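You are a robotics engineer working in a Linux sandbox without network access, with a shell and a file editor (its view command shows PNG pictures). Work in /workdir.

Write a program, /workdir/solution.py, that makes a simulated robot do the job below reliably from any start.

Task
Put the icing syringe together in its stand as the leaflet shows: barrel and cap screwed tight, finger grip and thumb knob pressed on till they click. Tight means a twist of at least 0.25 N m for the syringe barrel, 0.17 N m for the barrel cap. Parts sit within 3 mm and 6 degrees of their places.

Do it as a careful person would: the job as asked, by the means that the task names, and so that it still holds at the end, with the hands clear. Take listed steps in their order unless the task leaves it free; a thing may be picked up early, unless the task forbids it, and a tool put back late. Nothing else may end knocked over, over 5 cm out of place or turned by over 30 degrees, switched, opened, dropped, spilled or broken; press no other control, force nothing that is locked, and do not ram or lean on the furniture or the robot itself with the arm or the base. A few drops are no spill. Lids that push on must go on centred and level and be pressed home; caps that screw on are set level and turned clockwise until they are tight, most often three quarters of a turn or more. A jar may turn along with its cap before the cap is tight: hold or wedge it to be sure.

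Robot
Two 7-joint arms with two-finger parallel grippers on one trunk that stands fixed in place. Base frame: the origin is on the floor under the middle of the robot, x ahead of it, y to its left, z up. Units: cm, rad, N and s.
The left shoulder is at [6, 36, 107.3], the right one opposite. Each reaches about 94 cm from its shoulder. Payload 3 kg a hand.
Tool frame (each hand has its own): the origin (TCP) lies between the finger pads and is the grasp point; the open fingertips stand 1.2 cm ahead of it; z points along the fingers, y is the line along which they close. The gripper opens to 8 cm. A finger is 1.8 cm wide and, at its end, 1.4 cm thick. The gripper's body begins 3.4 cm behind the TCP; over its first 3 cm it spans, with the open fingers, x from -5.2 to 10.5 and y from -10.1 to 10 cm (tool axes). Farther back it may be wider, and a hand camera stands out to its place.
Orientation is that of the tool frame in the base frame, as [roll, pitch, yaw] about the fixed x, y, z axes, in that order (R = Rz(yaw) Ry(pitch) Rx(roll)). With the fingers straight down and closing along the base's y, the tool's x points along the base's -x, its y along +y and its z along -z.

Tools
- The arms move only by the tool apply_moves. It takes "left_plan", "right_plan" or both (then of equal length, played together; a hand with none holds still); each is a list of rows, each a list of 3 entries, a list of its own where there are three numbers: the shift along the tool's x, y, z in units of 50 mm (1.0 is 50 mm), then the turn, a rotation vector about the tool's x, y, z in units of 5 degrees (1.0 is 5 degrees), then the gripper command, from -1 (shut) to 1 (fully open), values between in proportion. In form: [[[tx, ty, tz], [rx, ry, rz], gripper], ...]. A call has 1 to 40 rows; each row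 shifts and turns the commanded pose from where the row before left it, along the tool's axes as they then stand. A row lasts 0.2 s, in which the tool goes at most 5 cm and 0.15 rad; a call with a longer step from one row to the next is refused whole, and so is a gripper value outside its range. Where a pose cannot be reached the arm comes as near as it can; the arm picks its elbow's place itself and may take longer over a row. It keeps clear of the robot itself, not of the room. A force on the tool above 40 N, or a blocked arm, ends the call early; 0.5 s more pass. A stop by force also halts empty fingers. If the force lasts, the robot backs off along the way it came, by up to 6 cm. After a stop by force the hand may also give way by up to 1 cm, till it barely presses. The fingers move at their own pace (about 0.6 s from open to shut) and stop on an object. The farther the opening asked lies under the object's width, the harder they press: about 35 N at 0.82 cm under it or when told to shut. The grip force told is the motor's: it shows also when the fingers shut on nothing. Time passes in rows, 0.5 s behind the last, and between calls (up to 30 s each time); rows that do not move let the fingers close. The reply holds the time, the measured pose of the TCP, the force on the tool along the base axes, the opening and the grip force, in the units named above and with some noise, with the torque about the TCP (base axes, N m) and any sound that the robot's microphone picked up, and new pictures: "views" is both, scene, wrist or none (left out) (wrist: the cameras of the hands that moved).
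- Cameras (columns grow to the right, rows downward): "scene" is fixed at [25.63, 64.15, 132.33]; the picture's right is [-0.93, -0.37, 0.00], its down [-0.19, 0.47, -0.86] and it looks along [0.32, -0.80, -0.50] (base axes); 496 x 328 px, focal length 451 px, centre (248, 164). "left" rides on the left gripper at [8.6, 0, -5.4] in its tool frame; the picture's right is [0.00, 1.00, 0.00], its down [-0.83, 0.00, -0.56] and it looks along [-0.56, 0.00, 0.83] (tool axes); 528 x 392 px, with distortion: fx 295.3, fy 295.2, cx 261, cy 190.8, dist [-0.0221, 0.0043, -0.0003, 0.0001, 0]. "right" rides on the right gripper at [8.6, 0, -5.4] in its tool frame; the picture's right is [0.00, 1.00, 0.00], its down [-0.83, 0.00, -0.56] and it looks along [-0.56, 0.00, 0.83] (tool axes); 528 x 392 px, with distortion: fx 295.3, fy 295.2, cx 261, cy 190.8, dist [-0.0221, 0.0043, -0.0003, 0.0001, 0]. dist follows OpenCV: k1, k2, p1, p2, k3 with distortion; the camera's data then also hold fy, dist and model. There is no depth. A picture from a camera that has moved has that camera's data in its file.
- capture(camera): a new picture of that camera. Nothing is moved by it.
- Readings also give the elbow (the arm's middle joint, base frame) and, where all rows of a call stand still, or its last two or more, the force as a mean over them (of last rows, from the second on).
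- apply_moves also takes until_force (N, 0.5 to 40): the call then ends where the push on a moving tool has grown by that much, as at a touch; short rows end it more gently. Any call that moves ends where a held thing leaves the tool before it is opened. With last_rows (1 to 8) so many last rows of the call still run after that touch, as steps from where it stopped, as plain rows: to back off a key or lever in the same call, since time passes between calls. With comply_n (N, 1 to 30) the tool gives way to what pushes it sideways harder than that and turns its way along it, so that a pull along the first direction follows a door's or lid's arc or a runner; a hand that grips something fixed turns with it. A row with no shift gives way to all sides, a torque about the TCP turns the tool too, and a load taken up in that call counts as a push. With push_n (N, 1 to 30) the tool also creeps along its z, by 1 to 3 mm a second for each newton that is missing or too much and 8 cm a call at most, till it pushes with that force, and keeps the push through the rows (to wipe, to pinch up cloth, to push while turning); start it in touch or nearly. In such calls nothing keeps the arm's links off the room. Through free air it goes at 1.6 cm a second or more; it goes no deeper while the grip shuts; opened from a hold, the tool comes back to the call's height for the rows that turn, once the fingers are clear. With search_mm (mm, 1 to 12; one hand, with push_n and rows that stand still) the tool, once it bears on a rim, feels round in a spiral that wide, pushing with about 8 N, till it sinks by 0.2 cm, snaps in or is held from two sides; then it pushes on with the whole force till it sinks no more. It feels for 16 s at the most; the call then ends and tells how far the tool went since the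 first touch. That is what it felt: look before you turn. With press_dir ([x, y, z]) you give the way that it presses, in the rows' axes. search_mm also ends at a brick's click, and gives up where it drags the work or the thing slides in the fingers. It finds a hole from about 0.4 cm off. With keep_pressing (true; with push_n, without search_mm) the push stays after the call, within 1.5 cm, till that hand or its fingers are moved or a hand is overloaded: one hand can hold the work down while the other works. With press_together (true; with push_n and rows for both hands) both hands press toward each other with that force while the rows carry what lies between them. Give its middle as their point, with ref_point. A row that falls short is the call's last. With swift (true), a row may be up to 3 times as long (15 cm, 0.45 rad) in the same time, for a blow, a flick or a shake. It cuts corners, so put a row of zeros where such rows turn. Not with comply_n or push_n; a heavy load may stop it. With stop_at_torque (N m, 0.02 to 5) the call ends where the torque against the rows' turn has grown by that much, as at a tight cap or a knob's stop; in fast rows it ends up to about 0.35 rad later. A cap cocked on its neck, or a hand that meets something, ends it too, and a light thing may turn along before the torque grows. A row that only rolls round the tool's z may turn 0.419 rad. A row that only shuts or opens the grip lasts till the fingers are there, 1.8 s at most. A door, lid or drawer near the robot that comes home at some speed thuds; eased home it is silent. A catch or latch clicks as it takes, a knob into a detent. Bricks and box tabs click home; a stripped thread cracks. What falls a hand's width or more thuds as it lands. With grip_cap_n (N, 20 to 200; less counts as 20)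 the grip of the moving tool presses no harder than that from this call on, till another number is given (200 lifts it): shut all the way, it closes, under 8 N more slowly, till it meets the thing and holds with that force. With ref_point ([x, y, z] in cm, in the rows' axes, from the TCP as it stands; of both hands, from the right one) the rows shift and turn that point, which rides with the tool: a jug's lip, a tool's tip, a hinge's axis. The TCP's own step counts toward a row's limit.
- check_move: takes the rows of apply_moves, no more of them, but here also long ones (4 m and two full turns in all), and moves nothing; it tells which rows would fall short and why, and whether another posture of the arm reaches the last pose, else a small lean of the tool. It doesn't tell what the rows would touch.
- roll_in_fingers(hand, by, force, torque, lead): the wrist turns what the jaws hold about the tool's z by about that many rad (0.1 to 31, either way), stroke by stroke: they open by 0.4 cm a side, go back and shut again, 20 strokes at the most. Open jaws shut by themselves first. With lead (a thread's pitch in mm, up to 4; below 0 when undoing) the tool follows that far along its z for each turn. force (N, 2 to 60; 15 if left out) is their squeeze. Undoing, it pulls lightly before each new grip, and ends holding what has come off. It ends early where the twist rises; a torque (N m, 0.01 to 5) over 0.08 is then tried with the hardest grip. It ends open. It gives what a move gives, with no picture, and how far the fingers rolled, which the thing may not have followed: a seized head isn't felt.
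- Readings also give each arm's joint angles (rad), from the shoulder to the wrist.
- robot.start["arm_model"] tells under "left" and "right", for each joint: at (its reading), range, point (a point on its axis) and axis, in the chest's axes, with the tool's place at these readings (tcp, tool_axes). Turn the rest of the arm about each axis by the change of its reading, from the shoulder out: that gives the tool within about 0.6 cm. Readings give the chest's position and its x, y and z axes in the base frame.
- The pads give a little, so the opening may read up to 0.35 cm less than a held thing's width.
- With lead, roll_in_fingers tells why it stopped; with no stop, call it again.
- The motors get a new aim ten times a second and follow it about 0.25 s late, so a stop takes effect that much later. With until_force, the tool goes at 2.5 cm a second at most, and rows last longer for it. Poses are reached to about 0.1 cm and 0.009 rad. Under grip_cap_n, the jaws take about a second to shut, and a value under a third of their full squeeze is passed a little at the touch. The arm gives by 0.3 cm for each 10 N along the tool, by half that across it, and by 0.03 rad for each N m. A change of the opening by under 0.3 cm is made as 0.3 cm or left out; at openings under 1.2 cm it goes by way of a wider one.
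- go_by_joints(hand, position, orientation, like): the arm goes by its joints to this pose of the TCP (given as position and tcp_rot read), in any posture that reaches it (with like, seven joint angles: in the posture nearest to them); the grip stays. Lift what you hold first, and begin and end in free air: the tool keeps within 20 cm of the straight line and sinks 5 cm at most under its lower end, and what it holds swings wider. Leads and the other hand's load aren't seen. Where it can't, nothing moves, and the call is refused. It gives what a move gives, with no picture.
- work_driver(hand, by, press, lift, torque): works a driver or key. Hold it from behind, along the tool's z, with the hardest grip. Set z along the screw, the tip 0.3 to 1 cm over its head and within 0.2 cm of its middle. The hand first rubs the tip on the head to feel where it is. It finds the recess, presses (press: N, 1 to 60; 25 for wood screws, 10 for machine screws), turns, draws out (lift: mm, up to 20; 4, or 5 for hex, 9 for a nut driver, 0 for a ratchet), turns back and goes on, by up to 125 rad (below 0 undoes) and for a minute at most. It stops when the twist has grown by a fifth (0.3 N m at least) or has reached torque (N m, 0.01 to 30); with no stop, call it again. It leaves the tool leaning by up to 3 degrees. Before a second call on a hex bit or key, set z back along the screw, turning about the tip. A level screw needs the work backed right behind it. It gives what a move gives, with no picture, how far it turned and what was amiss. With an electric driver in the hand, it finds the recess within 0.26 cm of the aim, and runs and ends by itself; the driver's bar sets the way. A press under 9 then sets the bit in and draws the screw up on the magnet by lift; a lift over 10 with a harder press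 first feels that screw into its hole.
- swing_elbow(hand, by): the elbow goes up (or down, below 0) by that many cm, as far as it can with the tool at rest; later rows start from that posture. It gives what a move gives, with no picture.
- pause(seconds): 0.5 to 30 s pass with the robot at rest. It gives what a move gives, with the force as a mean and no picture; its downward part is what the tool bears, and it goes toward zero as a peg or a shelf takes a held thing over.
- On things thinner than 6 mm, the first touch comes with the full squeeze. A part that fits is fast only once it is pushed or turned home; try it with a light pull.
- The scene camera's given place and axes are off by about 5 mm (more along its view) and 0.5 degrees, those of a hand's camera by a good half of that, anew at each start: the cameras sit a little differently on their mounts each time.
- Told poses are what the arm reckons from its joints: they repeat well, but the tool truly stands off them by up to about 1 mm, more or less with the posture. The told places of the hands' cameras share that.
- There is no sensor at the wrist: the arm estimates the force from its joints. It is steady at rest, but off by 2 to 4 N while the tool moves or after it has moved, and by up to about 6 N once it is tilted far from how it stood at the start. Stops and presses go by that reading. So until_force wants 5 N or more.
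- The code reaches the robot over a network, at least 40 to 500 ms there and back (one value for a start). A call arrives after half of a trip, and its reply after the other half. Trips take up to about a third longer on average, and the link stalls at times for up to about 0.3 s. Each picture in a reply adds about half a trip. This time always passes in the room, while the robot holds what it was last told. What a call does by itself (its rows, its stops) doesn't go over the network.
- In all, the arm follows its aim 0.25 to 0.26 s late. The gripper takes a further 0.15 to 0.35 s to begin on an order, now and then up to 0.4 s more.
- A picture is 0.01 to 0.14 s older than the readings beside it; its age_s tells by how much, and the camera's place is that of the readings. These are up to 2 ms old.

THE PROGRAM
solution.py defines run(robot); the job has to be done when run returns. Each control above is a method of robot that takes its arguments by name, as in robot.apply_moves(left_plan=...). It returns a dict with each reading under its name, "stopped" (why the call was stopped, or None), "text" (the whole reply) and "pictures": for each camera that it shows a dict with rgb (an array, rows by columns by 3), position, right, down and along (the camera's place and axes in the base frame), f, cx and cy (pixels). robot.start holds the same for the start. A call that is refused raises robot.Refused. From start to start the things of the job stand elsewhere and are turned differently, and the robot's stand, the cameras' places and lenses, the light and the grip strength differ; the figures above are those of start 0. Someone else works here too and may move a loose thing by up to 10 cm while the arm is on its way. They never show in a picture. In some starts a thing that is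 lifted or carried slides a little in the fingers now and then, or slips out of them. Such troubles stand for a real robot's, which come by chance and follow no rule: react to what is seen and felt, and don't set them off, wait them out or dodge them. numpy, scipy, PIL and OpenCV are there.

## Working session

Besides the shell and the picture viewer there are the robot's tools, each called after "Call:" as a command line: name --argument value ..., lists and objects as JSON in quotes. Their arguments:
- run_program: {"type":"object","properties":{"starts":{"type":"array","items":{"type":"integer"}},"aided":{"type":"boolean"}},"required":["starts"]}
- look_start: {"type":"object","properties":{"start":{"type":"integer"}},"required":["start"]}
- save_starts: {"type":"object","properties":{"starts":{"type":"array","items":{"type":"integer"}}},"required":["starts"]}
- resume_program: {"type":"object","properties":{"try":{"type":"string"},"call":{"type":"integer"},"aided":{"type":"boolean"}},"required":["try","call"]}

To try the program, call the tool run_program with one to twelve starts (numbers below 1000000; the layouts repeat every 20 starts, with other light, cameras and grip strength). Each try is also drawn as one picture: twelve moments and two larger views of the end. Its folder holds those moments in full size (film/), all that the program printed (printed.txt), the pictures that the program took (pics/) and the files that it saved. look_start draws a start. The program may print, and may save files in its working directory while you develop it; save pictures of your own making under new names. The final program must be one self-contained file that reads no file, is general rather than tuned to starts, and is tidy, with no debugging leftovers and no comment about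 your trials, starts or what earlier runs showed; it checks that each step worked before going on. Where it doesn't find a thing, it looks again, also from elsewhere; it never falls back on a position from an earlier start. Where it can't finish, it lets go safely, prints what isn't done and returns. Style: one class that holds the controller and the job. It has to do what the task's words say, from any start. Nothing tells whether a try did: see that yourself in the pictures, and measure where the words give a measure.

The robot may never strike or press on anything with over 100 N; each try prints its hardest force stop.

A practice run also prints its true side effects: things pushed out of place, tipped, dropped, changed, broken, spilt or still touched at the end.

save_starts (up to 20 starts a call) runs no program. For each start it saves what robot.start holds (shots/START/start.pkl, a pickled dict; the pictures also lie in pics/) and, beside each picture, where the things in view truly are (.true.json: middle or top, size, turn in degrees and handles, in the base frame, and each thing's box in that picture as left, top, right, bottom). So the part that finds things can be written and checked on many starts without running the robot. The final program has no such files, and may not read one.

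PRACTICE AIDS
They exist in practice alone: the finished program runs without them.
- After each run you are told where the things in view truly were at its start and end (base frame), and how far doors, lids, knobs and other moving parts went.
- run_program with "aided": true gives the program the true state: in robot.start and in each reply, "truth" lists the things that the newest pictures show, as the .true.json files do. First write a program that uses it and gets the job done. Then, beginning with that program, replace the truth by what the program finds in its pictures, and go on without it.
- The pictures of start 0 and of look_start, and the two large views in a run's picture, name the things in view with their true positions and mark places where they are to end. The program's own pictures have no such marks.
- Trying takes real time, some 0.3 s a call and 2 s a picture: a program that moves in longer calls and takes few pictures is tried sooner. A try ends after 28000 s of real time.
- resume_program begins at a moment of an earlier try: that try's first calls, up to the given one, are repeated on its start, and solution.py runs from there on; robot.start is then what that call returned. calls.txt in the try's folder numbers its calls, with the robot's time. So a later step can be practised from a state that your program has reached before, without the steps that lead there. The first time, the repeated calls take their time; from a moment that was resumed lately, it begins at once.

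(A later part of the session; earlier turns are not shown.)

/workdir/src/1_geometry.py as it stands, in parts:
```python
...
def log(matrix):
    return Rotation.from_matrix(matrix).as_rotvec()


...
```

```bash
        last = self.cheapest(above, self.rate(self.hand, above, cloud, maps) + 0.1 * lifts)
        choices = np.array(list(product((80, -80, 55, -55, 30, -30), lifts)))
        aside = np.array([raised(spun(pose, point, spin), lift) for spin, lift in choices])
        cost = self.rate(self.hand, aside, cloud, maps) + 40 / abs(choices[:, 0]) + 0.1 * choices[:, 1]
        views = []
        for goal in [aside[cost.argmin()], last] if cost.min() < np.inf else [last]:
            self.travel(goal)
            views.append(self.look())
        return views

    def look_round(self, point, distance, count):
        """Views of a point from well different sides."""
        yaws, tilts = np.array(list(product(range(0, 360, 20), (-10, -25)))).T
        poses = pointing_down((0, 0, 0), yaws, tilts)
        poses[:, :3, 3] = point - poses[:, :3, :3] @ (CAMERA_PLACE + distance * CAMERA_AXIS)
        cost, chosen, views = self.rate(self.hand, poses, self.cloud(), self.maps()), [], []
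        while len(chosen) < count and cost.min() < np.inf:
            chosen.append(cost.argmin())
            cost[abs(wrap(yaws - yaws[chosen[-1]])) < 70] = np.inf
        now, then = (stance(self.arms[self.hand], p)[..., 5] for p in (self.tool(), poses[chosen]))
        for i in np.argsort(then)[::1 if not chosen or now < then.mean() else -1]:
            self.travel(poses[chosen[i]])
            views.append(self.look())
        return views

    def look_at_stand(self):
        """Two views from over the stand, in which it is measured anew."""
        for _ in range(3):
            if 'stand' not in self.things:
                self.find('stand')
            stand = self.things['stand']
            over = apply(stand.pose, (stand.shape.skin[:, 2].max() + 6) * Z)
            poses = pointing_down(over, heading(-self.tool()[:3, 0]) + np.arange(0, 360, 30))
            views = self.look_twice(self.cheapest(poses, self.rate(self.hand, poses, self.cloud(), self.maps())), over)
            if self.track('stand', views):
                return views
        raise RuntimeError('the stand is not where it seemed to be')

    def sweep(self):
        """Views of the whole table from above, with both hands."""
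        views = []
        for hand in sorted(SIDE, key=lambda hand: hand != self.hand):
            self.use(hand)
            self.openings[hand] = 8.0
            for y in (50, 34, 18, 2) if hand == 'left' else (-36, -20, -4, 12):
                self.travel(pointing_down((53, y, 110), -90 * SIDE[hand], -22) @ frame(-CAMERA_PLACE))
                views.append(self.look())
        return views

    def others(self, name):
        return self.leaflets + [t for other, t in self.things.items() if other != name and (name, other) != ('seal', 'holder')]

    def search(self, name, views, least=FAIR):
        """Looks for a thing in these views and notes its place; tells whether it is there."""
        known, grounds = self.others(name), (PEG_HEIGHT, 0) if name == 'seal' else (0,)
        found = [search_table(name, views, known, self.table, grounds, self.stack_shape() if name == 'stand' else SHAPES[name])]
        if name in self.carried and 'stand' in self.things:
            spec = PARTS[name]
            found.append(search_stand(name, views, known, self.seat_pose(name, 0), min(spec.mouth - spec.seat, 3) + 1.6))
        found = [thing for thing in found if thing and thing.match > least and thing.score > 0.6 * FAIR]
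        if found:
            self.things[name] = max(found, key=lambda thing: thing.score)
            self.complete(name, views)
        return bool(found)

    def complete(self, name, views):
        """What the outline alone does not tell: the barrel's top end, and how the seal's holder lies."""
        thing, holder = self.things[name], self.things.get('holder')
        if name == 'barrel' and barrel_upside(thing, views, self.others(name)) < -1:
            thing.pose = thing.pose @ frame((0, 0, 10), turn(X, 180))
        if name == 'seal' and abs(middle_of(thing)[2] - 0.3 - TABLE - PEG_HEIGHT) < 0.4:
            if not holder or np.linalg.norm((apply(holder.pose, -HOLDER_PEG * X) - thing.pose[:3, 3])[:2]) > 1:
                self.things['holder'] = find_holder(thing, views, self.others('holder'))

    def find(self, name):
        """Looks for a thing whose place is not known: round the hand, then over the whole table."""
        self.things.pop(name, None)
        if not self.load:
            self.openings[self.hand] = 8.0
        views = self.look_round(self.tool()[:3, 3] * (1, 1, 0) + TABLE * Z, 42 if self.load else 34, 3)
        self.review(views)
        if self.search(name, views):
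            return
        if self.load:
            self.lay_aside()
        views += self.sweep()
        self.review(views)
        if not self.search(name, views):
            raise RuntimeError(f'the {name} is not to be seen')

    def review(self, views, but=None):
        """Checks the things that these views show well, and looks anew for those that are no longer in their places."""
        gone = []
        for name, thing in self.things.items():
            if name not in ('holder', but):
                trial = altered(thing)
                fit([trial], views, self.others(name), (3, 1.5))
                if trial.shown > 0.7 and trial.match < 0.8 * FAIR:
                    gone.append(name)
        for name in gone:
            self.search(name, views, SURE)

    def track(self, name, views):
        """Measures a thing in close views; tells whether it was where it had been thought to be."""
        thing = self.things[name]
        before = thing.pose
        fit([thing], views, self.others(name), (7, 4.5, 3, 2, 1.5, 1, 0.8))
        if thing.match < SURE and not self.search(name, views, max(thing.match + 0.03, FAIR)) and thing.match < FAIR:
            self.find(name)
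            return False
        self.complete(name, views)
        self.review(views, but=name)
        thing = self.things[name]
        thing.pose = aligned(thing.pose, before, LOOKS[name][1])
        shift, swing = difference(thing, before)
        return np.linalg.norm(shift) < 0.8 and swing < 17

    def check_hold(self, views):
        """Measures how the load sits in the fingers, for it may have slid or swung."""
        load, views, trials = self.load, [from_tool(view) for view in views], []
        downward = unit(-self.tool()[2, :3] * (1, 0, 1))
        for swing, slide in product((0, 12, -12, 25, -25), (0, 0.35, 0.7, 1.2)):
            pose = frame(slide * downward, turn(Y, swing)) @ load.hold
            trials.append(make_thing(load.name, pose, (0.2, 0.02, 0.2, 0.3, 3, 0.3), HELD_SHAPES[load.name]))
            fit(trials[-1:], views, (), (6, 4, 3, 2, 1.5, 1))
        best = max(trials, key=lambda trial: trial.match + 0.06 * (trial is trials[0]))
        best.pose = aligned(best.pose, load.hold, LOOKS[load.name][1])
        shift, swing = difference(best, load.hold)
        if best.match > FAIR and (np.linalg.norm(shift) > 0.22 or swing > 2.5):
            load.hold = best.pose

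    def survey(self):
        """Finds the table, the leaflets and the parts, and measures how the cameras sit on the hands."""
        self.hand = 'right'
        self.use('left')
        views = self.sweep()
        for camera in self.cameras.values():
            camera.wood = wood_chroma([v for v in views if v.camera is camera])
        self.map_room(views)
        if not self.search('stand', views, 0.2):
            self.find('stand')
        for name in ('ring', 'cap', 'knob'):
            self.search(name, views, 0.2)
        close = []
        for hand in ('right', 'left'):
            self.use(hand)
            close += self.look_round(self.things['stand'].pose[:3, 3] + 4 * Z, 23, 3)
        for _ in range(2):
            fit(list(self.things.values()), views + close, self.leaflets, (5, 4, 3, 2, 1.5, 1, 0.8), list(self.cameras.values()))
        if self.things['stand'].match < 0.9 * SURE:
            raise RuntimeError('the views of the stand do not agree')
        self.things = {'stand': self.things['stand']}
        for name in ('ring', 'cap', 'knob', 'barrel', 'plunger', 'grip', 'nozzle', 'seal'):
            self.search(name, views)
        self.map_room(views)

    def map_room(self, views):
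        """The table's top, and a height map of what is not part of the job: leaflets, wall and clutter."""
        wood, seen = wood_cells(views)
        self.table, self.leaflets = table_top(wood), find_leaflets(views, wood, seen)
        heights = cv2.morphologyEx(height_map(self.leaflets), cv2.MORPH_CLOSE, np.ones((3, 3)))
        for leaflet in self.leaflets:
            heights[map_cells(leaflet.pose[:3, 3] + 7.25 * X)[0]:] = TABLE + 100
        known = widened(height_map(self.things.values(), heights), 2)[map_cells(CELLS)] > TABLE + 1
        clutter = (cv2.erode(self.table.astype(np.uint8), np.ones((5, 5))) > 0) & seen & (wood < 0.4) & ~known
        for height in np.arange(1.5, 12, 1.5):
            cells = map_cells(CELLS[clutter])
            heights[cells] = np.maximum(heights[cells], TABLE + height + 0.5)
            clutter &= wood_cells(views, height)[0] < 0.4
        self.backdrop = heights

    # ------------------------------------------------------------ taking parts up

    def grasps(self, name, tight):
        """The ways to pinch a part across its axis from above, cheapest first.
        For a tight spot they are sampled more densely, with the fingers less open, and also askew: the part then turns
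        into line as they close."""
        thing, period = self.things[name], LOOKS[name][1]
        spins = np.arange(0, 360, period) + (30 if period == 60 else 0) if period else heading(thing.pose[2]) + np.arange(0, 360, 15)
        grid = np.array(list(product(range(-165, 181, 15), spins, [0])) * (40 if tight and period else 6 if tight else 1), float)
        slants, spins, backs = (grid + tight * self.chance.uniform(-1, 1, grid.shape) * (7.5, 0 if period else 7.5, 0.2)).T
        maps, found = self.maps([name]), []
        for (kind, (height, behind, width)), skew in product(enumerate(PARTS[name].holds), (0, 10, -10, 20, -20) if tight else [0]):
            opening = width / np.cos(np.radians(skew)) + 1.9 * np.tan(np.radians(abs(skew))) + (0.9 if tight else FINGER_GAP)
            grasps = frame(height * Z, turn(Z, spins) @ turn(Y, slants) @ DOWN) @ frame(-(behind + backs[:, None]) * Z)
            poses = spun(thing.pose @ grasps, apply(thing.pose, height * Z), skew)
            index = np.flatnonzero((poses[:, 2, 2] < -0.3) & (abs(poses[:, 2, 1]) < 0.55))
            index = index[clearance(poses[index], hand_cloud(opening), maps[:1]) > 0][:150]
            index = index[~brushes(poses[index], opening, thing)]
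            for hand in SIDE:
                cost = self.rate(hand, poses[index], hand_cloud(opening), maps) + 0.3 * (hand != self.hand)
                cost += 6 * abs(poses[index, 2, 1]) + 2 * (1 + poses[index, 2, 2]) + abs(skew) / 20
                found += [Record(hand=hand, hold=np.linalg.inv(grasps[i]), approach=np.linalg.inv(thing.pose) @ poses[i], kind=kind,
                                 slant=abs(slants[i]), width=width, opening=opening, cost=c, rest=None)
                          for i, c in zip(index, cost) if c < np.inf]
        return sorted(found, key=lambda grasp: grasp.cost)

    def seat_pose(self, name, spin):
        """Where a part belongs, turned by spin about the stand's axis."""
        stand, spec = self.things['stand'].pose, PARTS[name]
        return frame((*apply(stand, 6 * Z)[:2], TABLE + spec.seat), turn(Z, heading(stand[:3, 0]) + spin))

    def seat_spin(self, name, hand, hold, width):
        """The best turn at which a hand can put in a part held like this, and its cost."""
        spins, spec = np.arange(0, 360, LOOKS[name][1] or 15), PARTS[name]
        if name == 'grip':  # its wings go across two flats, as near as can be to the way the leaflet shows them
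            spins = spins + 60 * round((90 - heading(self.things['stand'].pose[:3, 0])) / 60)
        poses = np.array([raised(self.seat_pose(name, spin), 1) for spin in spins]) @ np.linalg.inv(hold)
        cloud, maps = hand_cloud(width + FINGER_GAP), self.maps(['stand', name])
        cost = self.rate(hand, poses, cloud, maps, 170 if name in self.turned else 0)
        cost += self.rate(hand, raised(poses, spec.mouth - spec.seat + 2), cloud, maps)
        cost[clearance(poses, cloud, [widened(height_map([self.things['stand']]), 0.25)]) == 0] = np.inf
        return spins[cost.argmin()], cost.min() / 2

    def free_spots(self, name):
        """Places on the table with room round them, near the stand, and what each costs."""
        taken = self.maps([name], [0.25])[0][map_cells(CELLS)] > TABLE + 0.2
        room = cv2.distanceTransform((~taken).astype(np.uint8), cv2.DIST_L2, 5) * CELL
        inland = cv2.distanceTransform(self.table.astype(np.uint8), cv2.DIST_L2, 5) * CELL
        stand = self.things['stand'].pose[:2, 3] if 'stand' in self.things else self.tool()[:2, 3]
        score = np.minimum(room, 9) + np.minimum(inland, 7) - 0.1 * np.linalg.norm(CELLS - stand, axis=-1)
        score -= 6 * ramp(CELLS[..., 0], 55, 75)
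        score[(room < 4) | (inland < 4)] = -9
        return [(CELLS[cell], (score.max() - score[cell]) / 3) for cell in peaks(score, 6, 6) if score[cell] > -9]

    def rest_pose(self, name, hand, hold, width, tilt, spots):
        """The best pose in which a hand can set down a part held like this, tilted so about the fingers' line, and its cost."""
        axes = turn(Z, np.arange(0, 360, 20))[:, None] @ turn(Y, [tilt, -tilt] if tilt else [0]) @ turn(Z, 90 - heading(hold[1]))
        axes, model = axes.reshape(-1, 3, 3), SHAPES[name]
        shifts = np.c_[-(axes @ model.middle)[:, :2], np.full(len(axes), TABLE - (model.skin @ axes[0, 2]).min())]
        rests = np.concatenate([frame(shifts + (*spot, 0), axes) for spot, _ in spots])
        poses = rests @ np.linalg.inv(hold)
        cost = self.rate(hand, poses, hand_cloud(width + FINGER_GAP), self.maps([name]))
        cost += np.repeat([extra for _, extra in spots], len(axes))
        for i in np.argsort(cost)[:8]:
            if not brushes(poses[[i]], width + FINGER_GAP, make_thing(name, rests[i]))[0]:
                return rests[i], cost[i]
        return None, np.inf

    def direct_grasp(self, name, grasps):
        """The best of these grasps that serves to put the part in, if any."""
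        best, least = None, np.inf
        for grasp in sorted(grasps, key=lambda grasp: grasp.cost + grasp.slant / 15):
            cost = grasp.cost + grasp.slant / 15
            if grasp.kind == 0 and grasp.slant <= PARTS[name].slant + 1 and cost < least:
                cost += self.seat_spin(name, grasp.hand, grasp.hold, grasp.width)[1]
                best, least = (grasp, cost) if cost < least else (best, least)
        return best

    def relay_grasp(self, name, grasps, tilts):
        """The best of these grasps that serves to set the part down again, at the first of the tilts that can be had."""
        best, least, spots = None, np.inf, self.free_spots(name)
        for tilt in tilts if spots else ():
            for grasp in grasps[:12]:
                if grasp.cost < least:
                    cost = grasp.cost + self.rest_pose(name, grasp.hand, grasp.hold, grasp.width, tilt, spots)[1]
                    best, least = (altered(grasp, rest=tilt), cost) if cost < least else (best, least)
            if best:
                return best

    def plan_grasp(self, name):
        """The grasp to take: one to put the part in with, or else one to set it down in a better pose."""
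        for tight in (False, True):
            kinds = {}
            for grasp in self.grasps(name, tight):
                kinds.setdefault((grasp.hand, grasp.kind, round(heading(grasp.hold[::2, 2]) / 15)), grasp)
            grasps = list(kinds.values())
            best = self.direct_grasp(name, grasps) or self.relay_grasp(name, grasps, (64, 90) if name == 'nozzle' else (0, 15, 90))
            if best:
                return best
        raise RuntimeError(f'there is no way to grasp the {name}')

    def pick(self, name):
        """Takes a part up; returns the tilt at which it has to be set down first, or None."""
        for _ in range(5):
            for needed in ('stand', name):
                if needed not in self.things:
                    self.find(needed)
            plan, thing = self.plan_grasp(name), self.things[name]
            self.use(plan.hand)
            self.openings[self.hand] = min(plan.opening, 8.0)
            if self.track(name, self.look_twice(raised(thing.pose @ plan.approach, 8), middle_of(thing))):
                goal = self.things[name].pose @ plan.approach
                if clearance(goal[None], self.cloud(), self.maps([name], [0]))[0]:
                    break
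        else:
            raise RuntimeError(f'the {name} is not where it seemed to be')
        self.settle(raised(goal, 2.5))
        self.descend(goal, 7)
        if np.linalg.norm((self.tool() - goal)[:3, 3]) > 0.3:
            raise RuntimeError(f'the fingers met something on their way to the {name}')
        self.close_on(plan.width, PARTS[name].squeeze, PARTS[name].shut)
        miss = (np.linalg.inv(goal) @ self.tool())[:3, 3] * (1, 0, 1)
        self.load = Record(name=name, width=plan.width, hold=frame(-miss) @ plan.hold)
        self.carried.add(name)
        del self.things[name]
        self.rise(3)
        return plan.rest

    def set_down(self, tilt):
        """Sets the load down on a free spot of the table."""
        load, spots = self.load, self.free_spots(self.load.name)
        rest, cost = self.rest_pose(load.name, self.hand, load.hold, load.width, tilt, spots) if spots else (None, np.inf)
        if cost == np.inf:
            raise RuntimeError(f'there is no place to set the {load.name} down')
        self.travel(raised(rest, 3) @ np.linalg.inv(load.hold))
        self.check_hold([self.look()])
        self.settle(raised(rest, 1) @ np.linalg.inv(load.hold))
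        self.descend(raised(rest, -0.5) @ np.linalg.inv(load.hold), 5)
        self.set_opening(load.width + FINGER_GAP)
        self.things[load.name] = make_thing(load.name, rest, TUMBLED if tilt % 90 else RESTING)
        self.rise(6)

    def lay_aside(self):
        self.set_down(64 if self.load.name == 'nozzle' else 0)

    # ------------------------------------------------------------ putting parts in

    def stack_shape(self):
        """The stand with the parts that are in it."""
        return shape(SOLIDS['stand'] + [apply(place, solid) for name, place in self.seated.items() for solid in SOLIDS[name]])

    def note_seated(self, name, spin):
        self.things.pop(name, None)
        self.seated[name] = frame(PARTS[name].seat * Z, turn(Z, spin))
        if name == 'barrel':
            self.seated['seal'] = frame(SEAL_HOME * Z)
        self.things['stand'].shape = self.stack_shape()

    def unseat(self, name):
        del self.seated[name]
        self.things['stand'].shape = self.stack_shape()

    def rod_tip(self, views):
        """Where the plunger's tip is; its rod may lean a little."""
        rod = make_thing('rod', self.seat_pose('knob', 0) @ frame(0.95 * Z), (0.2, 0.2, 0.1, 1, 1, 1))
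        fit([rod], views, (), (6, 4, 2.5, 1.5, 1))
        return rod.pose[:2, 3]

    def insert(self, name):
        """Brings the held part over the stand and lowers it till it bears."""
        spec, load = PARTS[name], self.load
        for _ in range(4):
            if 'stand' not in self.things:
                self.find('stand')
            if not self.load:
                raise RuntimeError('the stand was moved')
            spin, cost = self.seat_spin(name, self.hand, load.hold, load.width)
            if cost == np.inf:
                self.lay_aside()
                raise RuntimeError(f'this hand cannot put the {name} in')
            over = raised(self.seat_pose(name, spin), spec.mouth - spec.seat + (4.2 if name == 'nozzle' else 2.5))
            views = self.look_twice(over @ np.linalg.inv(load.hold), over[:3, 3])
            self.check_hold(views)
            if self.track('stand', views):
                break
        else:
            raise RuntimeError('the stand is not where it seemed to be')
        seat = self.seat_pose(name, spin)
        if name in ('cap', 'knob'):
            seat[:2, 3] = self.rod_tip(views)
        goal = seat @ np.linalg.inv(load.hold)
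        self.settle(raised(goal, spec.mouth - spec.seat + 0.6))
        self.descend(raised(goal, -0.4 - spec.touch / 30), spec.touch)
        if self.height_over_seat() > spec.short and self.failures:
            self.push(self.rolls(0, 4), 10, search_mm=3)
            self.descend(raised(self.tool(), -self.height_over_seat() - 0.5), spec.touch)
        if self.height_over_seat() > spec.short:
            raise RuntimeError(f'the {name} did not go in')
        if name == 'barrel':  # it has to press the seal in before its thread takes
            self.push(self.rolls(0, 12), 27)
        if name in SNAPPED:
            self.press_home(name)
        self.note_seated(name, spin)

    def height_over_seat(self):
        return (self.tool() @ self.load.hold)[2, 3] - TABLE - PARTS[self.load.name].seat

    def press_home(self, name):
        """Presses on till the part clicks."""
        for force in (28, 34):
            self.descend(raised(self.tool(), -0.9 - force / 30), force)
            if 'snap' in self.now['text']:
                return self.fastened.add(name)

    def press_with_tips(self, name):
        """Presses a part that sits too high with the fingertips, one on each side of the stand's axis."""
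        self.openings[self.hand] = 2.3 if name == 'seal' else 1.3
        self.look_at_stand()
        top = apply(self.seat_pose(name, 0), (1.2 + (1.15 if name == 'grip' else SHAPES[name].skin[:, 2].max())) * Z)
        yaws = heading(self.seat_pose(name, 0)[:3, 0]) + heading(self.seated[name][:3, 0]) + np.arange(0, 360, LOOKS[name][1] or 30)
        poses = pointing_down(top + 2 * Z, yaws)
        pose = self.cheapest(poses, self.rate(self.hand, poses, self.cloud(), self.maps(['stand'])))
        self.travel(raised(pose, 5))
        self.settle(pose)
        self.descend(raised(pose, -2.3), 8)
        self.press_home(name)
        self.rise(7)

    def mount(self, name):
        """Fetches a part and puts it in its place, setting it down on the way where it needs a new grasp."""
        for _ in range(5):
            if name not in self.things and not self.load:
                self.find(name)
            if name in self.things and self.is_home(self.things[name]):
                return self.note_seated(name, heading(self.things[name].pose[:3, 0]) - heading(self.seat_pose(name, 0)[:3, 0]))
            rest = None if self.load else self.pick(name)
            if rest is None:
                return self.insert(name)
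            self.set_down(rest)
        raise RuntimeError(f'the {name} could not be brought upright')

    # ------------------------------------------------------------ screwing

    def steady_twist(self):
        self.now = self.robot.pause(seconds=0.5)
        return self.reading('wrist_torque')[2]

    def twist(self, rows, width, push):
        """Turns what the fingers hold while pressing the stand onto the table, and lets go.
        Returns the twist that it bore, against the reading with open fingers, and how far it sank."""
        self.push(self.rolls(0, 5), push)
        height = self.tool()[2, 3]
        self.push(rows(), push)
        if self.now['stopped']:
            raise RuntimeError('the turn was stopped')
        sunk, loaded = height - self.tool()[2, 3], self.steady_twist()
        self.set_opening(width + FINGER_GAP)
        return loaded - self.steady_twist(), sunk

    def wrist_room(self):
        """How far the wrist can still turn clockwise, and how far back."""
        low, high = np.degrees(self.arms[self.hand].limits[6] - self.reading('joint angles')[6])
        return -low - 25, high - 25

    def stroke(self, name, axis, degrees, push):
        """One clockwise stroke of the wrist on a part that stands on its thread; returns the twist at its end."""
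        spec = PARTS[name]
        height, behind, width = spec.holds[0]
        if not self.load:
            ahead, back = self.wrist_room()
            if ahead < degrees:
                back = min(back, max(degrees, 120) - ahead)
                self.send(self.rolls(-back, int(back / 22) + 1))
            lift = spec.seat + height + behind + PITCH * max(0, THREAD - self.turned[name]) / 360
            self.settle(pointing_down((*axis, TABLE + lift), heading(-self.tool()[:3, 0])))
            self.close_on(width, spec.squeeze)
        degrees = min(degrees, self.wrist_room()[0])
        twist, sunk = self.twist(lambda: self.rolls(degrees, int(degrees / (15 if degrees > 45 else 5)) + 1), width, push)
        self.turned[name] += degrees
        axis[:] = self.tool()[:2, 3]
        return twist

    def reach_over(self, name):
        """Brings the open fingers down round a part that stands on its thread."""
        spec = PARTS[name]
        height, behind, width = spec.holds[0]
        self.openings[self.hand] = width + FINGER_GAP
        self.look_at_stand()
        goal = pointing_down(apply(self.seat_pose(name, 0), (height + behind + 0.8) * Z), heading(-self.tool()[:3, 0]))
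        self.settle(raised(goal, 3.5))
        self.descend(goal, 7)
        if self.now['stopped']:
            raise RuntimeError(f'the fingers met something on their way to the {name}')

    def screw_barrel(self):
        if not self.load:
            self.reach_over('barrel')
        axis, firm = self.tool()[:2, 3], 0
        while firm < 2:
            if self.turned['barrel'] > 1.6 * THREAD:
                self.unseat('barrel')
                raise RuntimeError('the barrel does not get tight')
            left = THREAD - 15 - self.turned['barrel']
            degrees, push = (min(left, 270), 14) if left > 20 and not firm else (10 if firm else 25, 18)
            firm = firm + 1 if self.stroke('barrel', axis, degrees, push) > 0.33 else 0
        self.rise(8)

    def screw_cap(self):
        """The boss slips in the fingers before the cap is tight, so the last bit is done by the rim, with the hand aslant."""
        if self.turned['cap'] < THREAD + 30:
            if not self.load:
                self.reach_over('cap')
            axis = self.tool()[:2, 3]
            while self.turned['cap'] < THREAD + 30:
                self.stroke('cap', axis, max(40, min(THREAD + 40 - self.turned['cap'], 270)), 7)
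            self.rise(7)
        height, behind, width = PARTS['cap'].holds[1]
        self.openings[self.hand] = width + FINGER_GAP
        self.look_at_stand()
        middle = apply(self.seat_pose('cap', 0), height * Z)
        yaws, tilts = np.array(list(product(range(0, 360, 15), (-60, -70, 60, 70)))).T
        poses, cloud, maps = pointing_down(middle, yaws, tilts) @ frame(-0.3 * Z), self.cloud(), self.maps(['stand'])
        cost = self.rate(self.hand, poses, cloud, maps) + self.rate(self.hand, spun(poses, middle, -20), cloud, maps)
        cost[brushes(poses, width + FINGER_GAP, self.things['stand'])] = np.inf
        start, firm = self.cheapest(poses, cost), 0
        self.travel(raised(start, 8))
        self.settle(raised(start, 2))
        self.descend(start, 7)
        while firm < 2:
            if self.turned['cap'] > THREAD + 400:
                self.turned['cap'] = 0
                raise RuntimeError('the cap does not get tight')
            self.settle(start)
            self.close_on(width, 20)
            twist, _ = self.twist(lambda: self.rows(np.array([spun(self.tool(), middle, -a) for a in range(3, 16, 3)])), width, 12)
            firm, self.turned['cap'] = firm + 1 if twist > 0.25 else 0, self.turned['cap'] + 15
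        self.rise(8)

    # ------------------------------------------------------------ checking

    def is_home(self, thing, above=0.28):
        """Whether a measured part stands on the stand's axis, upright, and no higher than this over its seat."""
        if 'stand' not in self.things:
            return False
        seat = aligned(self.seat_pose(thing.name, 0), thing.pose, 60 if thing.name == 'ring' else 0)
        shift, swing = difference(thing, seat)
        return np.linalg.norm(shift[:2]) < 0.35 and shift[2] < above and swing < (12 if thing.name == 'seal' else 7)

    def confirm(self, name):
        """Looks whether the newest part is home. If it is not, it counts as loose again, and its true place is noted."""
        views, spec = self.look_at_stand(), PARTS[name]
        place = self.seated[name]
        self.unseat(name)
        thing, known = make_thing(name, self.things['stand'].pose @ place, TUMBLED), self.others(name)
        fit([thing], views, known, (3, 2, 1.5, 1, 0.8))
        rival = search_stand(name, views, known, self.seat_pose(name, 0), min(spec.mouth - spec.seat, 3) + 1.6)
        if rival.match > thing.match + 0.08 and rival.score > FAIR:
            thing = rival
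        if name in self.fastened or thing.match > 0.8 * FAIR and self.is_home(thing, spec.short + 0.2):
            self.note_seated(name, heading(place[:3, 0]))
            return self.is_home(thing, 0.6 if name == 'seal' else 0.28)
        if thing.match > FAIR:
            self.things[name] = thing
        raise RuntimeError(f'the {name} is not in its place')

    # ------------------------------------------------------------ the whole

    def assemble(self, name):
        if name not in self.seated:
            self.mount(name)
            if name in self.turned:
                self.turned[name] = 0
        if name in self.turned and name not in self.fastened:
            self.screw_barrel() if name == 'barrel' else self.screw_cap()
            self.fastened.add(name)
        if self.load:
            self.set_opening(self.load.width + FINGER_GAP)
            self.rise(7)
        if not self.confirm(name) and name not in self.fastened:
            self.press_with_tips(name)
            if not self.confirm(name) and name not in self.fastened:
                raise RuntimeError(f'the {name} sits too high')

    def draw_back(self):
        """Gets the hand clear after a failure; a part that is already in the stand is let go."""
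        if self.load.name in self.seated if self.load else self.reading('gripper_force') > 4:
            self.set_opening(self.reading('opening') + FINGER_GAP)
        self.rise(max(3, min(7, 108 - self.tool()[2, 3])))

    def attempt(self, step, *arguments):
        """Does a step; after a failure it draws back and tries again, a little differently."""
        for self.failures in range(8):
            try:
                if self.failures:
                    self.draw_back()
                return step(*arguments)
            except (RuntimeError, self.robot.Refused) as error:
                trouble = error
        raise RuntimeError(trouble)

    def withdraw(self):
        if self.load:
            self.lay_aside()
        self.park()

    def run(self):
        left = list(PARTS)
        try:
            self.attempt(self.survey)
            while left:
                self.attempt(self.assemble, left[0])
                left.pop(0)
        except RuntimeError as error:
            print(f'Not done: {", ".join(left)}; {error}.')
        try:
            self.attempt(self.withdraw)
        except RuntimeError as error:
            print(f'Not done: parking the hand; {error}.')


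def run(robot):
    SyringeJob(robot).run()
E
python - <<'E'
def sub(f,a,b,n=1):
    s=open(f).read(); assert s.count(a)>=1,(f,a); open(f,'w').write(s.replace(a,b) if n==0 else s.replace(a,b,n))
sub('/workdir/src/3_finding.py',"def peaks(",'''def difference(thing, pose):
    """How far a thing's middle has shifted from where it is in this pose, and by how many degrees it has turned."""
    swing = np.linalg.norm(log(pose[:3, :3].T @ thing.pose[:3, :3]))
    return middle_of(thing) - apply(pose, thing.shape.middle), np.degrees(swing)


def peaks(''')
sub('/workdir/src/4_arm.py',"MAP_CORNER,","CAMERA_PLACE, CAMERA_AXIS = np.array([8.6, 0, -5.4]), np.array([-0.56, 0, 0.83])\nMAP_CORNER,")
w='/workdir/dev/wrap.py'
sub(w,"'tighten','tighten_cap','find','draw_back','press_home','confirm','hand_over','hunt'","'screw_barrel','screw_cap','find','draw_back','press_with_tips','confirm','reach_over'")
sub(w,"'slant',out.slant,","'slant %.0f'%out.slant,'op %.1f'%out.opening,")
sub(w,"'m',_r(_last[-3:]),","'m0 %.2f max %.2f'%(_last[-20],max(_last[-20:])),")
sub(w,"elif name in('twist','rod_tip','height_over_seat','press_home','confirm')","""elif name=='is_home':
            if a[0].name in job.carried and 'stand' in job.things: _p('is_home',out,_r(difference(a[0],job.seat_pose(a[0].name,0))[0]),_desc(job,a[0]))
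        elif name in('twist','rod_tip','height_over_seat')""")
sub(w,"elif name=='mount':","elif name=='assemble':")
sub(w,"self.pics","self.pics") if False else None
sub(w,"""'op',rep[h+'_opening'],(rep['stopped'] or '')[:110]""","""'op',rep[h+'_opening'],rep[h+'_gripper_force'],(rep['stopped'] or '').replace('the force on the tool changed by as much as was asked; the commanded pose now li','touch~').split('~')[0][:120]""")
sub('/workdir/tools/worlds.py',"o+='%s %s%d/%d %.1f%s  '%(n[:4],g.hand[0],g.kind,g.slant,g.cost,","o+='%s %s%d/%d%s %.1f%s  '%(n[:4],g.hand[0],g.kind,g.slant,'' if abs(g.opening-g.width-1.2)<.01 else 'T',g.cost,")
E
sh tools/build.sh dev; rm /tmp/world*.pkl; (sh /tmp/r2.sh tools/worlds.py > /tmp/plan.txt 2>&1 &) ; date
```

```text
1507 solution.py
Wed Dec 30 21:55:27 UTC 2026
```

Call:
run_program --starts '[0,5,6]' --aided true

```text
start 0: the program ran to its end; ended at 324 s after 276 calls; force stops 2, the hardest at 60 N; side effects: none; picture: runs/021_start0/film.png
truly, at the start (base frame, cm): syringe stand middle [62.7, -2.8, 77.2], turned -88.0 degrees; nozzle ring middle [55.6, 10.5, 75.1], turned 36.0 degrees; star nozzle middle [48.7, 2.9, 76.8], turned 87.0 degrees; silicone seal middle [65.5, 20.8, 78.4], turned -79.0 degrees; syringe plunger middle [78.5, -25.6, 80.7], turned -179.0 degrees; syringe barrel middle [63.9, -19.5, 76.0], turned 81.0 degrees; barrel cap middle [52.6, -18.3, 75.4], turned 94.0 degrees; finger grip middle [49.9, -8.6, 75.3], turned -160.0 degrees; thumb knob middle [52.9, -25.0, 74.9], turned -157.0 degrees; nozzle holder middle [66.2, 17.3, 76.2], turned -79.0 degrees
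truly, at the end (base frame, cm): syringe stand middle [62.5, -2.5, 77.2], turned -89.0 degrees; nozzle ring middle [62.5, -2.4, 80.7], turned -29.0 degrees; star nozzle middle [62.5, -2.4, 79.8], turned 85.0 degrees; silicone seal middle [62.5, -2.4, 80.6], turned -77.0 degrees; syringe plunger middle [78.5, -25.6, 80.7], turned -179.0 degrees; syringe barrel middle [62.5, -2.4, 86.5], turned 18.0 degrees; barrel cap middle [52.6, -18.3, 75.4], turned 94.0 degrees; finger grip middle [49.9, -8.6, 75.3], turned -160.0 degrees; thumb knob middle [52.9, -25.0, 74.9], turned -157.0 degrees; roller cage middle [59.5, 38.4, 74.9], turned -72.0 degrees; syringe leaflet middle [81.6, 1.4, 88.3], turned -91.0 degrees
Not done: barrel, plunger, cap, grip, knob; there is no clear way for the arm.
Not done: parking the hand; the arm did not get where it was sent.

start 5: the program ran to its end; ended at 303 s after 253 calls; force stops 1, the hardest at 48 N; side effects: none; picture: runs/021_start5/film.png
truly, at the start (base frame, cm): syringe stand middle [64.0, -8.0, 77.2], turned -90.0 degrees; nozzle ring middle [50.8, 2.2, 75.1], turned -178.0 degrees; star nozzle middle [57.8, 2.5, 75.7], turned 31.0 degrees; silicone seal middle [65.5, 11.2, 78.4], turned -102.0 degrees; syringe plunger middle [67.8, -25.0, 80.7], turned -106.0 degrees; syringe barrel middle [59.3, -33.0, 76.0], turned 45.0 degrees; barrel cap middle [70.7, -17.9, 75.4], turned -92.0 degrees; finger grip middle [54.0, 12.1, 75.3], turned 10.0 degrees; thumb knob middle [50.9, -29.5, 74.9], turned -63.0 degrees; nozzle holder middle [64.8, 7.7, 76.2], turned -102.0 degrees; syringe leaflet middle [81.9, -8.0, 88.3], turned -90.0 degrees; roller cage middle [59.5, 33.4, 74.9], turned -72.0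 degrees; turntable leaflet middle [81.8, 47.5, 88.3], turned -90.0 degrees
truly, at the end (base frame, cm): syringe stand middle [64.0, -8.0, 77.2], turned -90.0 degrees; nozzle ring middle [64.0, -7.9, 80.7], turned -150.0 degrees; star nozzle middle [64.0, -7.9, 79.8], turned 53.0 degrees; silicone seal middle [64.0, -7.9, 80.6], turned -105.0 degrees; syringe plunger middle [67.8, -25.0, 80.7], turned -106.0 degrees; syringe barrel middle [64.0, -7.9, 86.5], turned 63.0 degrees; barrel cap middle [70.7, -17.9, 75.4], turned -92.0 degrees; finger grip middle [54.0, 12.1, 75.3], turned 10.0 degrees; thumb knob middle [50.9, -29.5, 74.9], turned -63.0 degrees; roller cage middle [59.5, 33.4, 74.9], turned -72.0 degrees
Not done: barrel, plunger, cap, grip, knob; there is no clear way for the arm.
Not done: parking the hand; the arm did not get where it was sent.

start 6: the program ran to its end; ended at 511 s after 371 calls; force stops 1, the hardest at 48 N; side effects: none; picture: runs/021_start6/film.png
truly, at the start (base frame, cm): syringe stand middle [52.4, -4.1, 77.2], turned -87.0 degrees; nozzle ring middle [39.2, 2.2, 75.1], turned -164.0 degrees; star nozzle middle [44.0, 26.4, 76.8], turned 112.0 degrees; silicone seal middle [54.5, 17.1, 78.4], turned -90.0 degrees; syringe plunger middle [42.0, -28.5, 80.7], turned 122.0 degrees; syringe barrel middle [51.0, -20.5, 76.0], turned 127.0 degrees; barrel cap middle [39.5, -9.0, 75.4], turned -133.0 degrees; finger grip middle [42.3, 14.4, 75.3], turned 36.0 degrees; thumb knob middle [68.1, -24.4, 74.9], turned 171.0 degrees; syringe leaflet middle [69.9, 7.3, 88.3], turned -84.0 degrees; nozzle holder middle [54.5, 13.5, 76.2], turned -90.0 degrees; roller cage middle [49.5, 38.4, 74.9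], turned -72.0 degrees
truly, at the end (base frame, cm): syringe stand middle [52.4, -4.1, 77.2], turned -87.0 degrees; nozzle ring middle [52.3, -4.1, 80.6], turned -147.0 degrees; star nozzle middle [52.3, -4.1, 79.8], turned 63.0 degrees; silicone seal middle [52.3, -4.1, 80.6], turned -137.0 degrees; syringe plunger middle [42.0, -28.5, 80.7], turned 122.0 degrees; syringe barrel middle [52.3, -4.1, 86.5], turned -108.0 degrees; barrel cap middle [39.5, -9.0, 75.4], turned -133.0 degrees; finger grip middle [39.5, 17.2, 75.3], turned 38.0 degrees; thumb knob middle [68.1, -24.4, 74.9], turned 171.0 degrees; roller cage middle [49.5, 38.4, 74.9], turned -72.0 degrees; turntable leaflet middle [71.9, 52.5, 88.3], turned -90.0 degrees
Not done: barrel, plunger, cap, grip, knob; there is no room for the hand.
Not done: parking the hand; the arm did not get where it was sent.
```

```bash
cd /workdir; cat /tmp/plan.txt; cat > tools/lg.sh <<'E'
# sh tools/lg.sh run from-pattern [lines]
grep -v -e picture -e height_over /workdir/runs/$1/log.txt | sed -n "/$2/,\$p" | head -${3:-60} | sed -e "s/stopped in row [0-9]* ([a-z]* hand): //" -e "s/'until_force'/uf/" -e "s/ sh [01]\.[0-9]*//" | cut -c1-190
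E
sh tools/lg.sh 021_start5 "mount seal" 75
```

```text
0 5s ring l0/0 0.6  nozz r0/0 0.0  seal l0/0 3.3  barr r1/75 0.6 R15  plun r0/0 0.4  cap r0/0 0.0  grip r0/0 0.1  knob r0/0 0.0  
1 4s ring r0/0 0.4  nozz r0/0 0.7  seal l0/0 3.3  barr r0/60 0.3 R0  plun r0/0 0.0  cap r0/0 0.0  grip r0/0 0.5  knob r0/0 4.3  
2 4s ring r0/0 0.6  nozz l0/51T 3.6  seal l0/0 3.3  barr r1/90 2.2 R0  plun r0/0 0.6  cap r0/0 0.2  grip r0/0 1.3  knob r0/0 0.0  
3 3s ring r0/0 0.8  nozz r0/0 0.1  seal l0/0 3.3  barr l1/75 1.1 R0  plun l0/0 0.8  cap r0/0 0.2  grip r0/0 1.1  knob r0/0 3.0  
4 4s ring l0/0 0.4  nozz r0/0 0.0  seal l0/0 3.3  barr l1/75 3.6 R15  plun r0/0 0.0  cap r0/0 0.4  grip r0/0 0.1  knob r0/0 0.0  
5 5s ring r0/0 0.4  nozz r0/30 0.8  seal r0/0 1.3  barr r1/75 1.3 R15  plun r0/0 0.0  cap r0/0 0.6  grip r0/0 0.2  knob r0/0 0.1  
6 3s ring r0/0 0.2  nozz r0/0 0.8  seal l0/0 3.3  barr r0/90 0.3 R0  plun l0/0 1.2  cap l0/0 0.4  grip r0/0 0.6  knob r0/0 1.3  
7 4s ring r0/0 0.9  nozz r0/70T 6.5  seal l0/0 3.4  barr l0/75 0.9 R0  plun r0/0 0.0  cap r0/0 0.1  grip r0/0 1.4  knob r0/0 0.4  
8 3s ring r0/0 0.3  nozz l0/0 0.4  seal r0/0 1.3  barr l0/90 3.1 R0  plun l0/0 0.9  cap l0/0 0.6  grip r0/0 0.2  knob l0/0 1.2  
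9 4s ring r0/0 0.3  nozz r0/50T 5.2  seal l0/0 1.5  barr l0/75 0.5 R0  plun l0/0 1.2  cap r0/0 1.4  grip r0/0 0.5  knob r0/0 0.0  
10 5s ring l0/0 0.8  nozz r0/0 0.6  seal l0/0 3.3  barr r0/90 0.1 R0  plun r0/0 0.0  cap r0/0 0.0  grip l0/0 1.9  knob r0/0 0.3  
11 7s ring r0/0 0.4  nozz l0/0 0.6  seal l0/0 3.3  barr r0/90 0.9 R0  plun r0/0 0.0  cap r0/0 0.0  grip r0/0 0.5  knob r0/0 0.0  
12 3s ring r0/0 0.7  nozz r0/0 0.1  seal l0/0 3.3  barr r1/75 0.3 R0  plun r0/0 0.0  cap r0/0 0.0  grip r0/0 1.5  knob r0/0 0.6  
13 3s ring r0/0 0.5  nozz r0/0 0.6  seal r0/0 3.2  barr r0/75 0.8 R0  plun r0/0 0.3  cap l0/0 1.1  grip l0/0 2.0  knob r0/0 0.2  
14 6s ring l0/0T 4.1  nozz r0/0 1.0  seal l0/0 1.5  barr l1/75 0.9 R0  plun r0/0 0.0  cap r0/0 0.0  grip r0/0 0.6  knob r0/0 0.0  
15 4s ring r0/0 3.3  nozz r0/0 0.5  seal r0/0 3.1  barrel FAIL RuntimeError('there is no way to grasp the barrel')  plun l0/0 1.1  cap l0/0 1.0  grip l0/0 3.6  knob r0/0 0.4  
16 3s ring l0/15 0.7  nozz r0/0 0.2  seal l0/0 3.3  barr l1/90 0.6 R0  plun r0/0 0.3  cap r0/0 0.0  grip l0/0 0.6  knob r0/0 0.0  
17 3s ring l0/15 1.7  nozz r0/0 0.9  seal l0/0 3.3  barr r0/60 1.3 R0  plun r0/0 0.0  cap r0/0 0.0  grip r0/0 0.2  knob l0/0 0.4  
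18 3s ring l0/0 0.9  nozz r0/0 0.1  seal r0/0 3.1  barr r0/75 0.2 R0  plun r0/0 0.1  cap r0/0 0.1  grip r0/0 0.2  knob r0/0 0.0  
19 3s ring l0/0 1.7  nozz r0/0 0.0  seal r0/0 3.3  barr r1/90 0.8 R0  plun l0/0 0.3  cap r0/0 0.0  grip r0/0 0.9  knob r0/0 0.3  
> mount seal t156 cpu34 #101 left
 > pick seal t156 cpu34 #101 left
  plan left kind 0 slant 0 op 5.2 cost 3.0 rest None (0.2s)
  track True seal at [65.48, 11.26, 78.34] tilt 0.0 yaw 0.6 m 0.76 | true [65.5, 11.2, 78.4] t0 y-102 (0.1s)
  #109 t168 {uf: 7} [65.49, 11.29, 79.46] F [-1.0, -1.0, 0.1] op 5.18 0.1  
  #110 t170 {'grip_cap_n': 20} [65.5, 11.31, 79.47] F [-0.2, -2.5, -0.3] op 3.81 12.9  
 > insert seal t171 cpu35 #111 left
  hold change [0.0, 0.0, 0.0] [0.0, 0.0, -0.0] m0 0.57 max 0.57 seal at [64.03, -7.95, 85.52] tilt 0.2 yaw 0.2 m 1.00 | true [64.0, -7.9, 85.6] t0 y-103
  track True stand at [63.99, -7.96, 78.25] tilt 0.3 yaw 89.7 m 0.63 | true [64.0, -8.0, 77.2] t0 y-90 (0.1s)
  #119 t182 {uf: 24} [64.02, -7.96, 82.92] F [-6.3, 2.6, 19.4] op 3.78 13.1  
!! move RuntimeError('the arm did not get where it was sent')
> draw_back t186 cpu35 #121 left
> confirm seal t187 cpu35 #122 left
 track True stand at [63.98, -7.97, 78.24] tilt 0.3 yaw 89.7 m 0.62 | true [64.0, -8.0, 77.2] t0 y-90 (0.1s)
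 is_home True [0.01, 0.06, -0.26] seal at [64.0, -7.91, 81.64] tilt 1.3 yaw -1.7 m 0.37 | true [64.0, -7.9, 80.6] t0 y-105
 is_home True [0.01, 0.06, -0.26] seal at [64.0, -7.91, 81.64] tilt 1.3 yaw -1.7 m 0.37 | true [64.0, -7.9, 80.6] t0 y-105
mounted seal ([64.0, -7.9, 80.6], 0, [80.3, 80.9])
> mount barrel t194 cpu36 #128 left
 > pick barrel t194 cpu36 #128 left
  plan right kind 1 slant 75 op 5.1 cost 1.6 rest 15 (0.7s)
  track True barrel at [59.28, -33.14, 75.82] tilt 90.0 yaw -44.4 m 0.63 | true [59.3, -33.0, 76.0] t90 y45 (0.1s)
  #140 t213 {uf: 7} [60.67, -31.59, 76.16] F [0.0, -0.5, 1.4] op 5.11 0.0  
  #141 t214 {'grip_cap_n': 32} [60.67, -31.6, 76.16] F [0.2, -0.5, 1.3] op 3.92 34.3  
 > set_down 15 t216 cpu37 #142 right
  hold change [0.59, 0.02, 0.26] [0.0, -2.9, -0.2] m0 0.37 max 0.47 barrel at [51.92, 0.92, 81.55] tilt 12.1 yaw 9.9 m 1.00 | true [51.9, 0.8, 82.3] t15 y-80
  #147 t225 {uf: 5} [51.96, 1.39, 81.51] F [1.8, -3.0, 1.7] op 3.92 34.8  
 is_home False [-11.99, 8.97, -6.55] barrel at [52.0, 1.0, 79.32] tilt 15.0 yaw 10.0 m 1.00 | true [52.3, -0.7, 79.0] t0 y-80
 > pick barrel t228 cpu38 #149 right
  plan right kind 0 slant 0 op 5.1 cost 0.1 rest None (0.4s)
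  search True barrel at [52.17, -0.71, 78.9] tilt 0.0 yaw -0.2 m 0.60 | true [52.3, -0.7, 79.0] t0 y-80 (2.0s)
  track False barrel at [52.17, -0.71, 78.9] tilt 0.0 yaw 10.0 m 0.60 | true [52.3, -0.7, 79.0] t0 y-80 (2.1s)
  plan right kind 0 slant 0 op 5.1 cost 0.0 rest None (0.4s)
  track True barrel at [52.15, -0.74, 78.9] tilt 0.0 yaw 10.0 m 0.49 | true [52.3, -0.7, 79.0] t0 y-80 (0.1s)
  #163 t251 {uf: 7} [52.21, -0.7, 82.82] F [-0.4, -0.1, 0.8] op 5.11 0.1  
  #164 t252 {'grip_cap_n': 32} [52.21, -0.7, 82.82] F [-0.3, -0.2, 0.9] op 3.99 35.0  
 > insert barrel t254 cpu41 #165 right
  hold change [0.0, 0.0, 0.0] [0.0, 0.0, -0.0] m0 0.50 max 0.50 barrel at [63.98, -7.96, 90.2] tilt 0.3 yaw -59.8 m 1.00 | true [64.1, -8.0, 90.3] t0 y-150
  track True stand at [63.94, -7.97, 78.3] tilt 0.2 yaw 90.0 m 0.59 | true [64.0, -8.0, 77.2] t0 y-90 (0.1s)
  #173 t265 {uf: 6} [63.98, -7.91, 90.45] F [0.8, -0.9, 0.6] op 3.99 34.9 touch 
  #174 t268 {'push_n': 27} [64.1, -7.93, 90.44] F [-2.8, -3.3, 26.8] op 3.99 35.4  
> screw_barrel t268 cpu42 #174 right
 #175 t270 {'push_n': 14} [64.07, -7.93, 90.44] F [1.6, 0.2, 11.7] op 3.99 34.7  
 #176 t272 {'push_n': 14} [63.86, -8.0, 89.65] F [0.1, -2.8, -1.5] op 3.99 34.3 the force on the tool passed its limit at 48 N (the readings are from after the stop); t 
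 !! twist RuntimeError('the turn was stopped')
> draw_back t272 cpu42 #176 right
> screw_barrel t275 cpu42 #178 right
 > reach_over barrel t275 cpu42 #178 right
  #179 check right hand would fall short: row 3, 4, 5, 6, 7, 8, 9, 10, 11, 12, 13, 14, 15, 16, 17, 18, 19, 20, 21, 22, 23, 24, 25, 26, 27, 28 (row 3: joint 7 at its end (1 is at the shoulder
  #180 check right hand would fall short: row 4, 5, 6, 7, 8, 9, 10, 11, 12, 13, 14, 15, 16, 17, 18, 19, 20, 21, 22, 23, 24, 25, 26, 27, 28, 29 (row 4: joint 7 at its end (1 is at the shoulde
  #181 check right hand would fall short: row 4, 5, 6, 7, 8, 9, 10, 11, 12, 13, 14, 15, 16, 17, 18, 19, 20, 21, 22, 23, 24, 25, 26, 27, 28, 29 (row 4: joint 7 at its end (1 is at the shoulde
  #182 check right hand would fall short: row 5, 6, 7, 8, 9, 10, 11, 12, 13, 14, 15, 16, 17, 18, 19, 20, 21, 22, 23, 24, 25, 26, 27, 28, 29, 30 (row 5: joint 7 at its end (1 is at the should
  #183 check right hand would fall short: row 5, 6, 7, 8, 9, 10, 11, 12, 13, 14, 15, 16, 17, 18, 19, 20, 21, 22, 23, 24, 25, 26, 27, 28, 29, 30 (row 5: joint 7 at its end (1 is at the should
  #184 check right hand would fall short: row 5, 6, 7, 8, 9, 10, 11, 12, 13, 14, 15, 16, 17, 18, 19, 20, 21, 22, 23, 24, 25, 26, 27, 28, 29, 30, 31 (row 5: joint 7 at its end (1 is at the sh
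  #185 check right hand would fall short: row 5, 6, 7, 8, 9, 10, 11, 12, 13, 14, 15, 16, 17, 18, 19, 20, 21, 22, 23, 24, 25, 26, 27, 28, 29, 30, 31 (row 5: joint 7 at its end (1 is at the sh
  #186 check right hand would fall short: row 6, 7, 8, 9, 10, 11, 12, 13, 14, 15, 16, 17, 18, 19, 20, 21, 22, 23, 24, 25, 26, 27, 28, 29, 30, 31, 32 (row 6: joint 7 at its end (1 is at the s
  #187 check right hand would fall short: row 7, 8, 9, 10, 11, 12, 13, 14, 15, 16, 17, 18, 19, 20, 21, 22, 23, 24, 25, 26, 27, 28, 29, 30, 31, 32, 33 (row 7: joint 7 at its end (1 is at the 
  #188 check right hand would fall short: row 7, 8, 9, 10, 11, 12, 13, 14, 15, 16, 17, 18, 19, 20, 21, 22, 23, 24, 25, 26, 27, 28, 29, 30, 31, 32, 33 (row 7: joint 7 at its end (1 is at the 
  #189 check right hand would fall short: row 6, 7, 8, 9, 10, 11, 12, 13, 14, 15, 16, 17 (row 6: joint 2, 7 at its end (1 is at the shoulder); short by 0.2 cm and 0.279 rad; another posture 
  #190 check right hand would fall short: row 5, 6, 7, 8, 9, 10, 11, 12, 13, 14, 15, 16 (row 5: joint 2, 7 at its end (1 is at the shoulder); short by 0.1 cm and 0.14 rad; another posture of
  #191 check right hand would fall short: row 6, 7, 8, 9, 10, 11, 12, 13, 14, 15, 16, 17 (row 6: joint 2, 7 at its end (1 is at the shoulder); short by 0.1 cm and 0.262 rad; another posture 
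  #192 check right hand would fall short: row 6, 7, 8, 9, 10, 11, 12, 13, 14, 15, 16, 17 (row 6: joint 2, 7 at its end (1 is at the shoulder); short by 0.1 cm and 0.244 rad; another posture 
  #193 check right hand would fall short: row 6, 7, 8, 9, 10, 11, 12, 13, 14, 15, 16, 17, 18 (row 6: joint 2, 7 at its end (1 is at the shoulder); short by 0.1 cm and 0.105 rad; another post
  #194 check right hand would fall short: row 6, 7, 8, 9, 10, 11, 12, 13, 14, 15, 16, 17, 18 (row 6: joint 2, 7 at its end (1 is at the shoulder); short by 0.1 cm and 0.087 rad; another post
  #195 check right hand would fall short: row 7, 8, 9, 10, 11, 12, 13, 14, 15, 16, 17, 18 (row 7: joint 2, 7 at its end (1 is at the shoulder); short by 0.1 cm and 0.209 rad; another posture
  #196 check right hand would fall short: row 7, 8, 9, 10, 11, 12, 13, 14, 15, 16, 17, 18, 19 (row 7: joint 2, 7 at its end (1 is at the shoulder); short by 0.0 cm and 0.052 rad; another pos
  #197 check right hand would fall short: row 8, 9, 10, 11, 12, 13, 14, 15, 16, 17, 18, 19 (row 8: joint 2, 7 at its end (1 is at the shoulder); short by 0.2 cm and 0.297 rad; another postur
  !! travel RuntimeError('there is no clear way for the arm')
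> draw_back t275 cpu43 #197 right
> screw_barrel t280 cpu43 #198 right
 > reach_over barrel t280 cpu43 #198 right
  #199 check right hand would fall short: row 3, 4, 5, 6, 7, 8, 9, 10, 11, 12, 13, 14, 15, 16, 17, 18, 19, 20, 21, 22, 23, 24, 25, 26, 27, 28, 29, 30, 31, 32, 33, 34, 35 (row 3: joint 7 at i
  #200 check right hand would fall short: row 3, 4, 5, 6, 7, 8, 9, 10, 11, 12, 13, 14, 15, 16, 17, 18, 19, 20, 21, 22, 23, 24, 25, 26, 27, 28, 29, 30, 31, 32, 33, 34, 35 (row 3: joint 7 at i
  #201 check right hand would fall short: row 3, 4, 5, 6, 7, 8, 9, 10, 11, 12, 13, 14, 15, 16, 17, 18, 19, 20, 21, 22, 23, 24, 25, 26, 27, 28, 29, 30, 31, 32, 33, 34, 35, 36 (row 3: joint 7 
  #202 check right hand would fall short: row 4, 5, 6, 7, 8, 9, 10, 11, 12, 13, 14, 15, 16, 17, 18, 19, 20, 21, 22, 23, 24, 25, 26, 27, 28, 29, 30, 31, 32, 33, 34, 35, 36, 37 (row 4: joint 7
  #203 check right hand would fall short: row 4, 5, 6, 7, 8, 9, 10, 11, 12, 13, 14, 15, 16, 17, 18, 19, 20, 21, 22, 23, 24, 25, 26, 27, 28, 29, 30, 31, 32, 33, 34, 35, 36, 37 (row 4: joint 7
```

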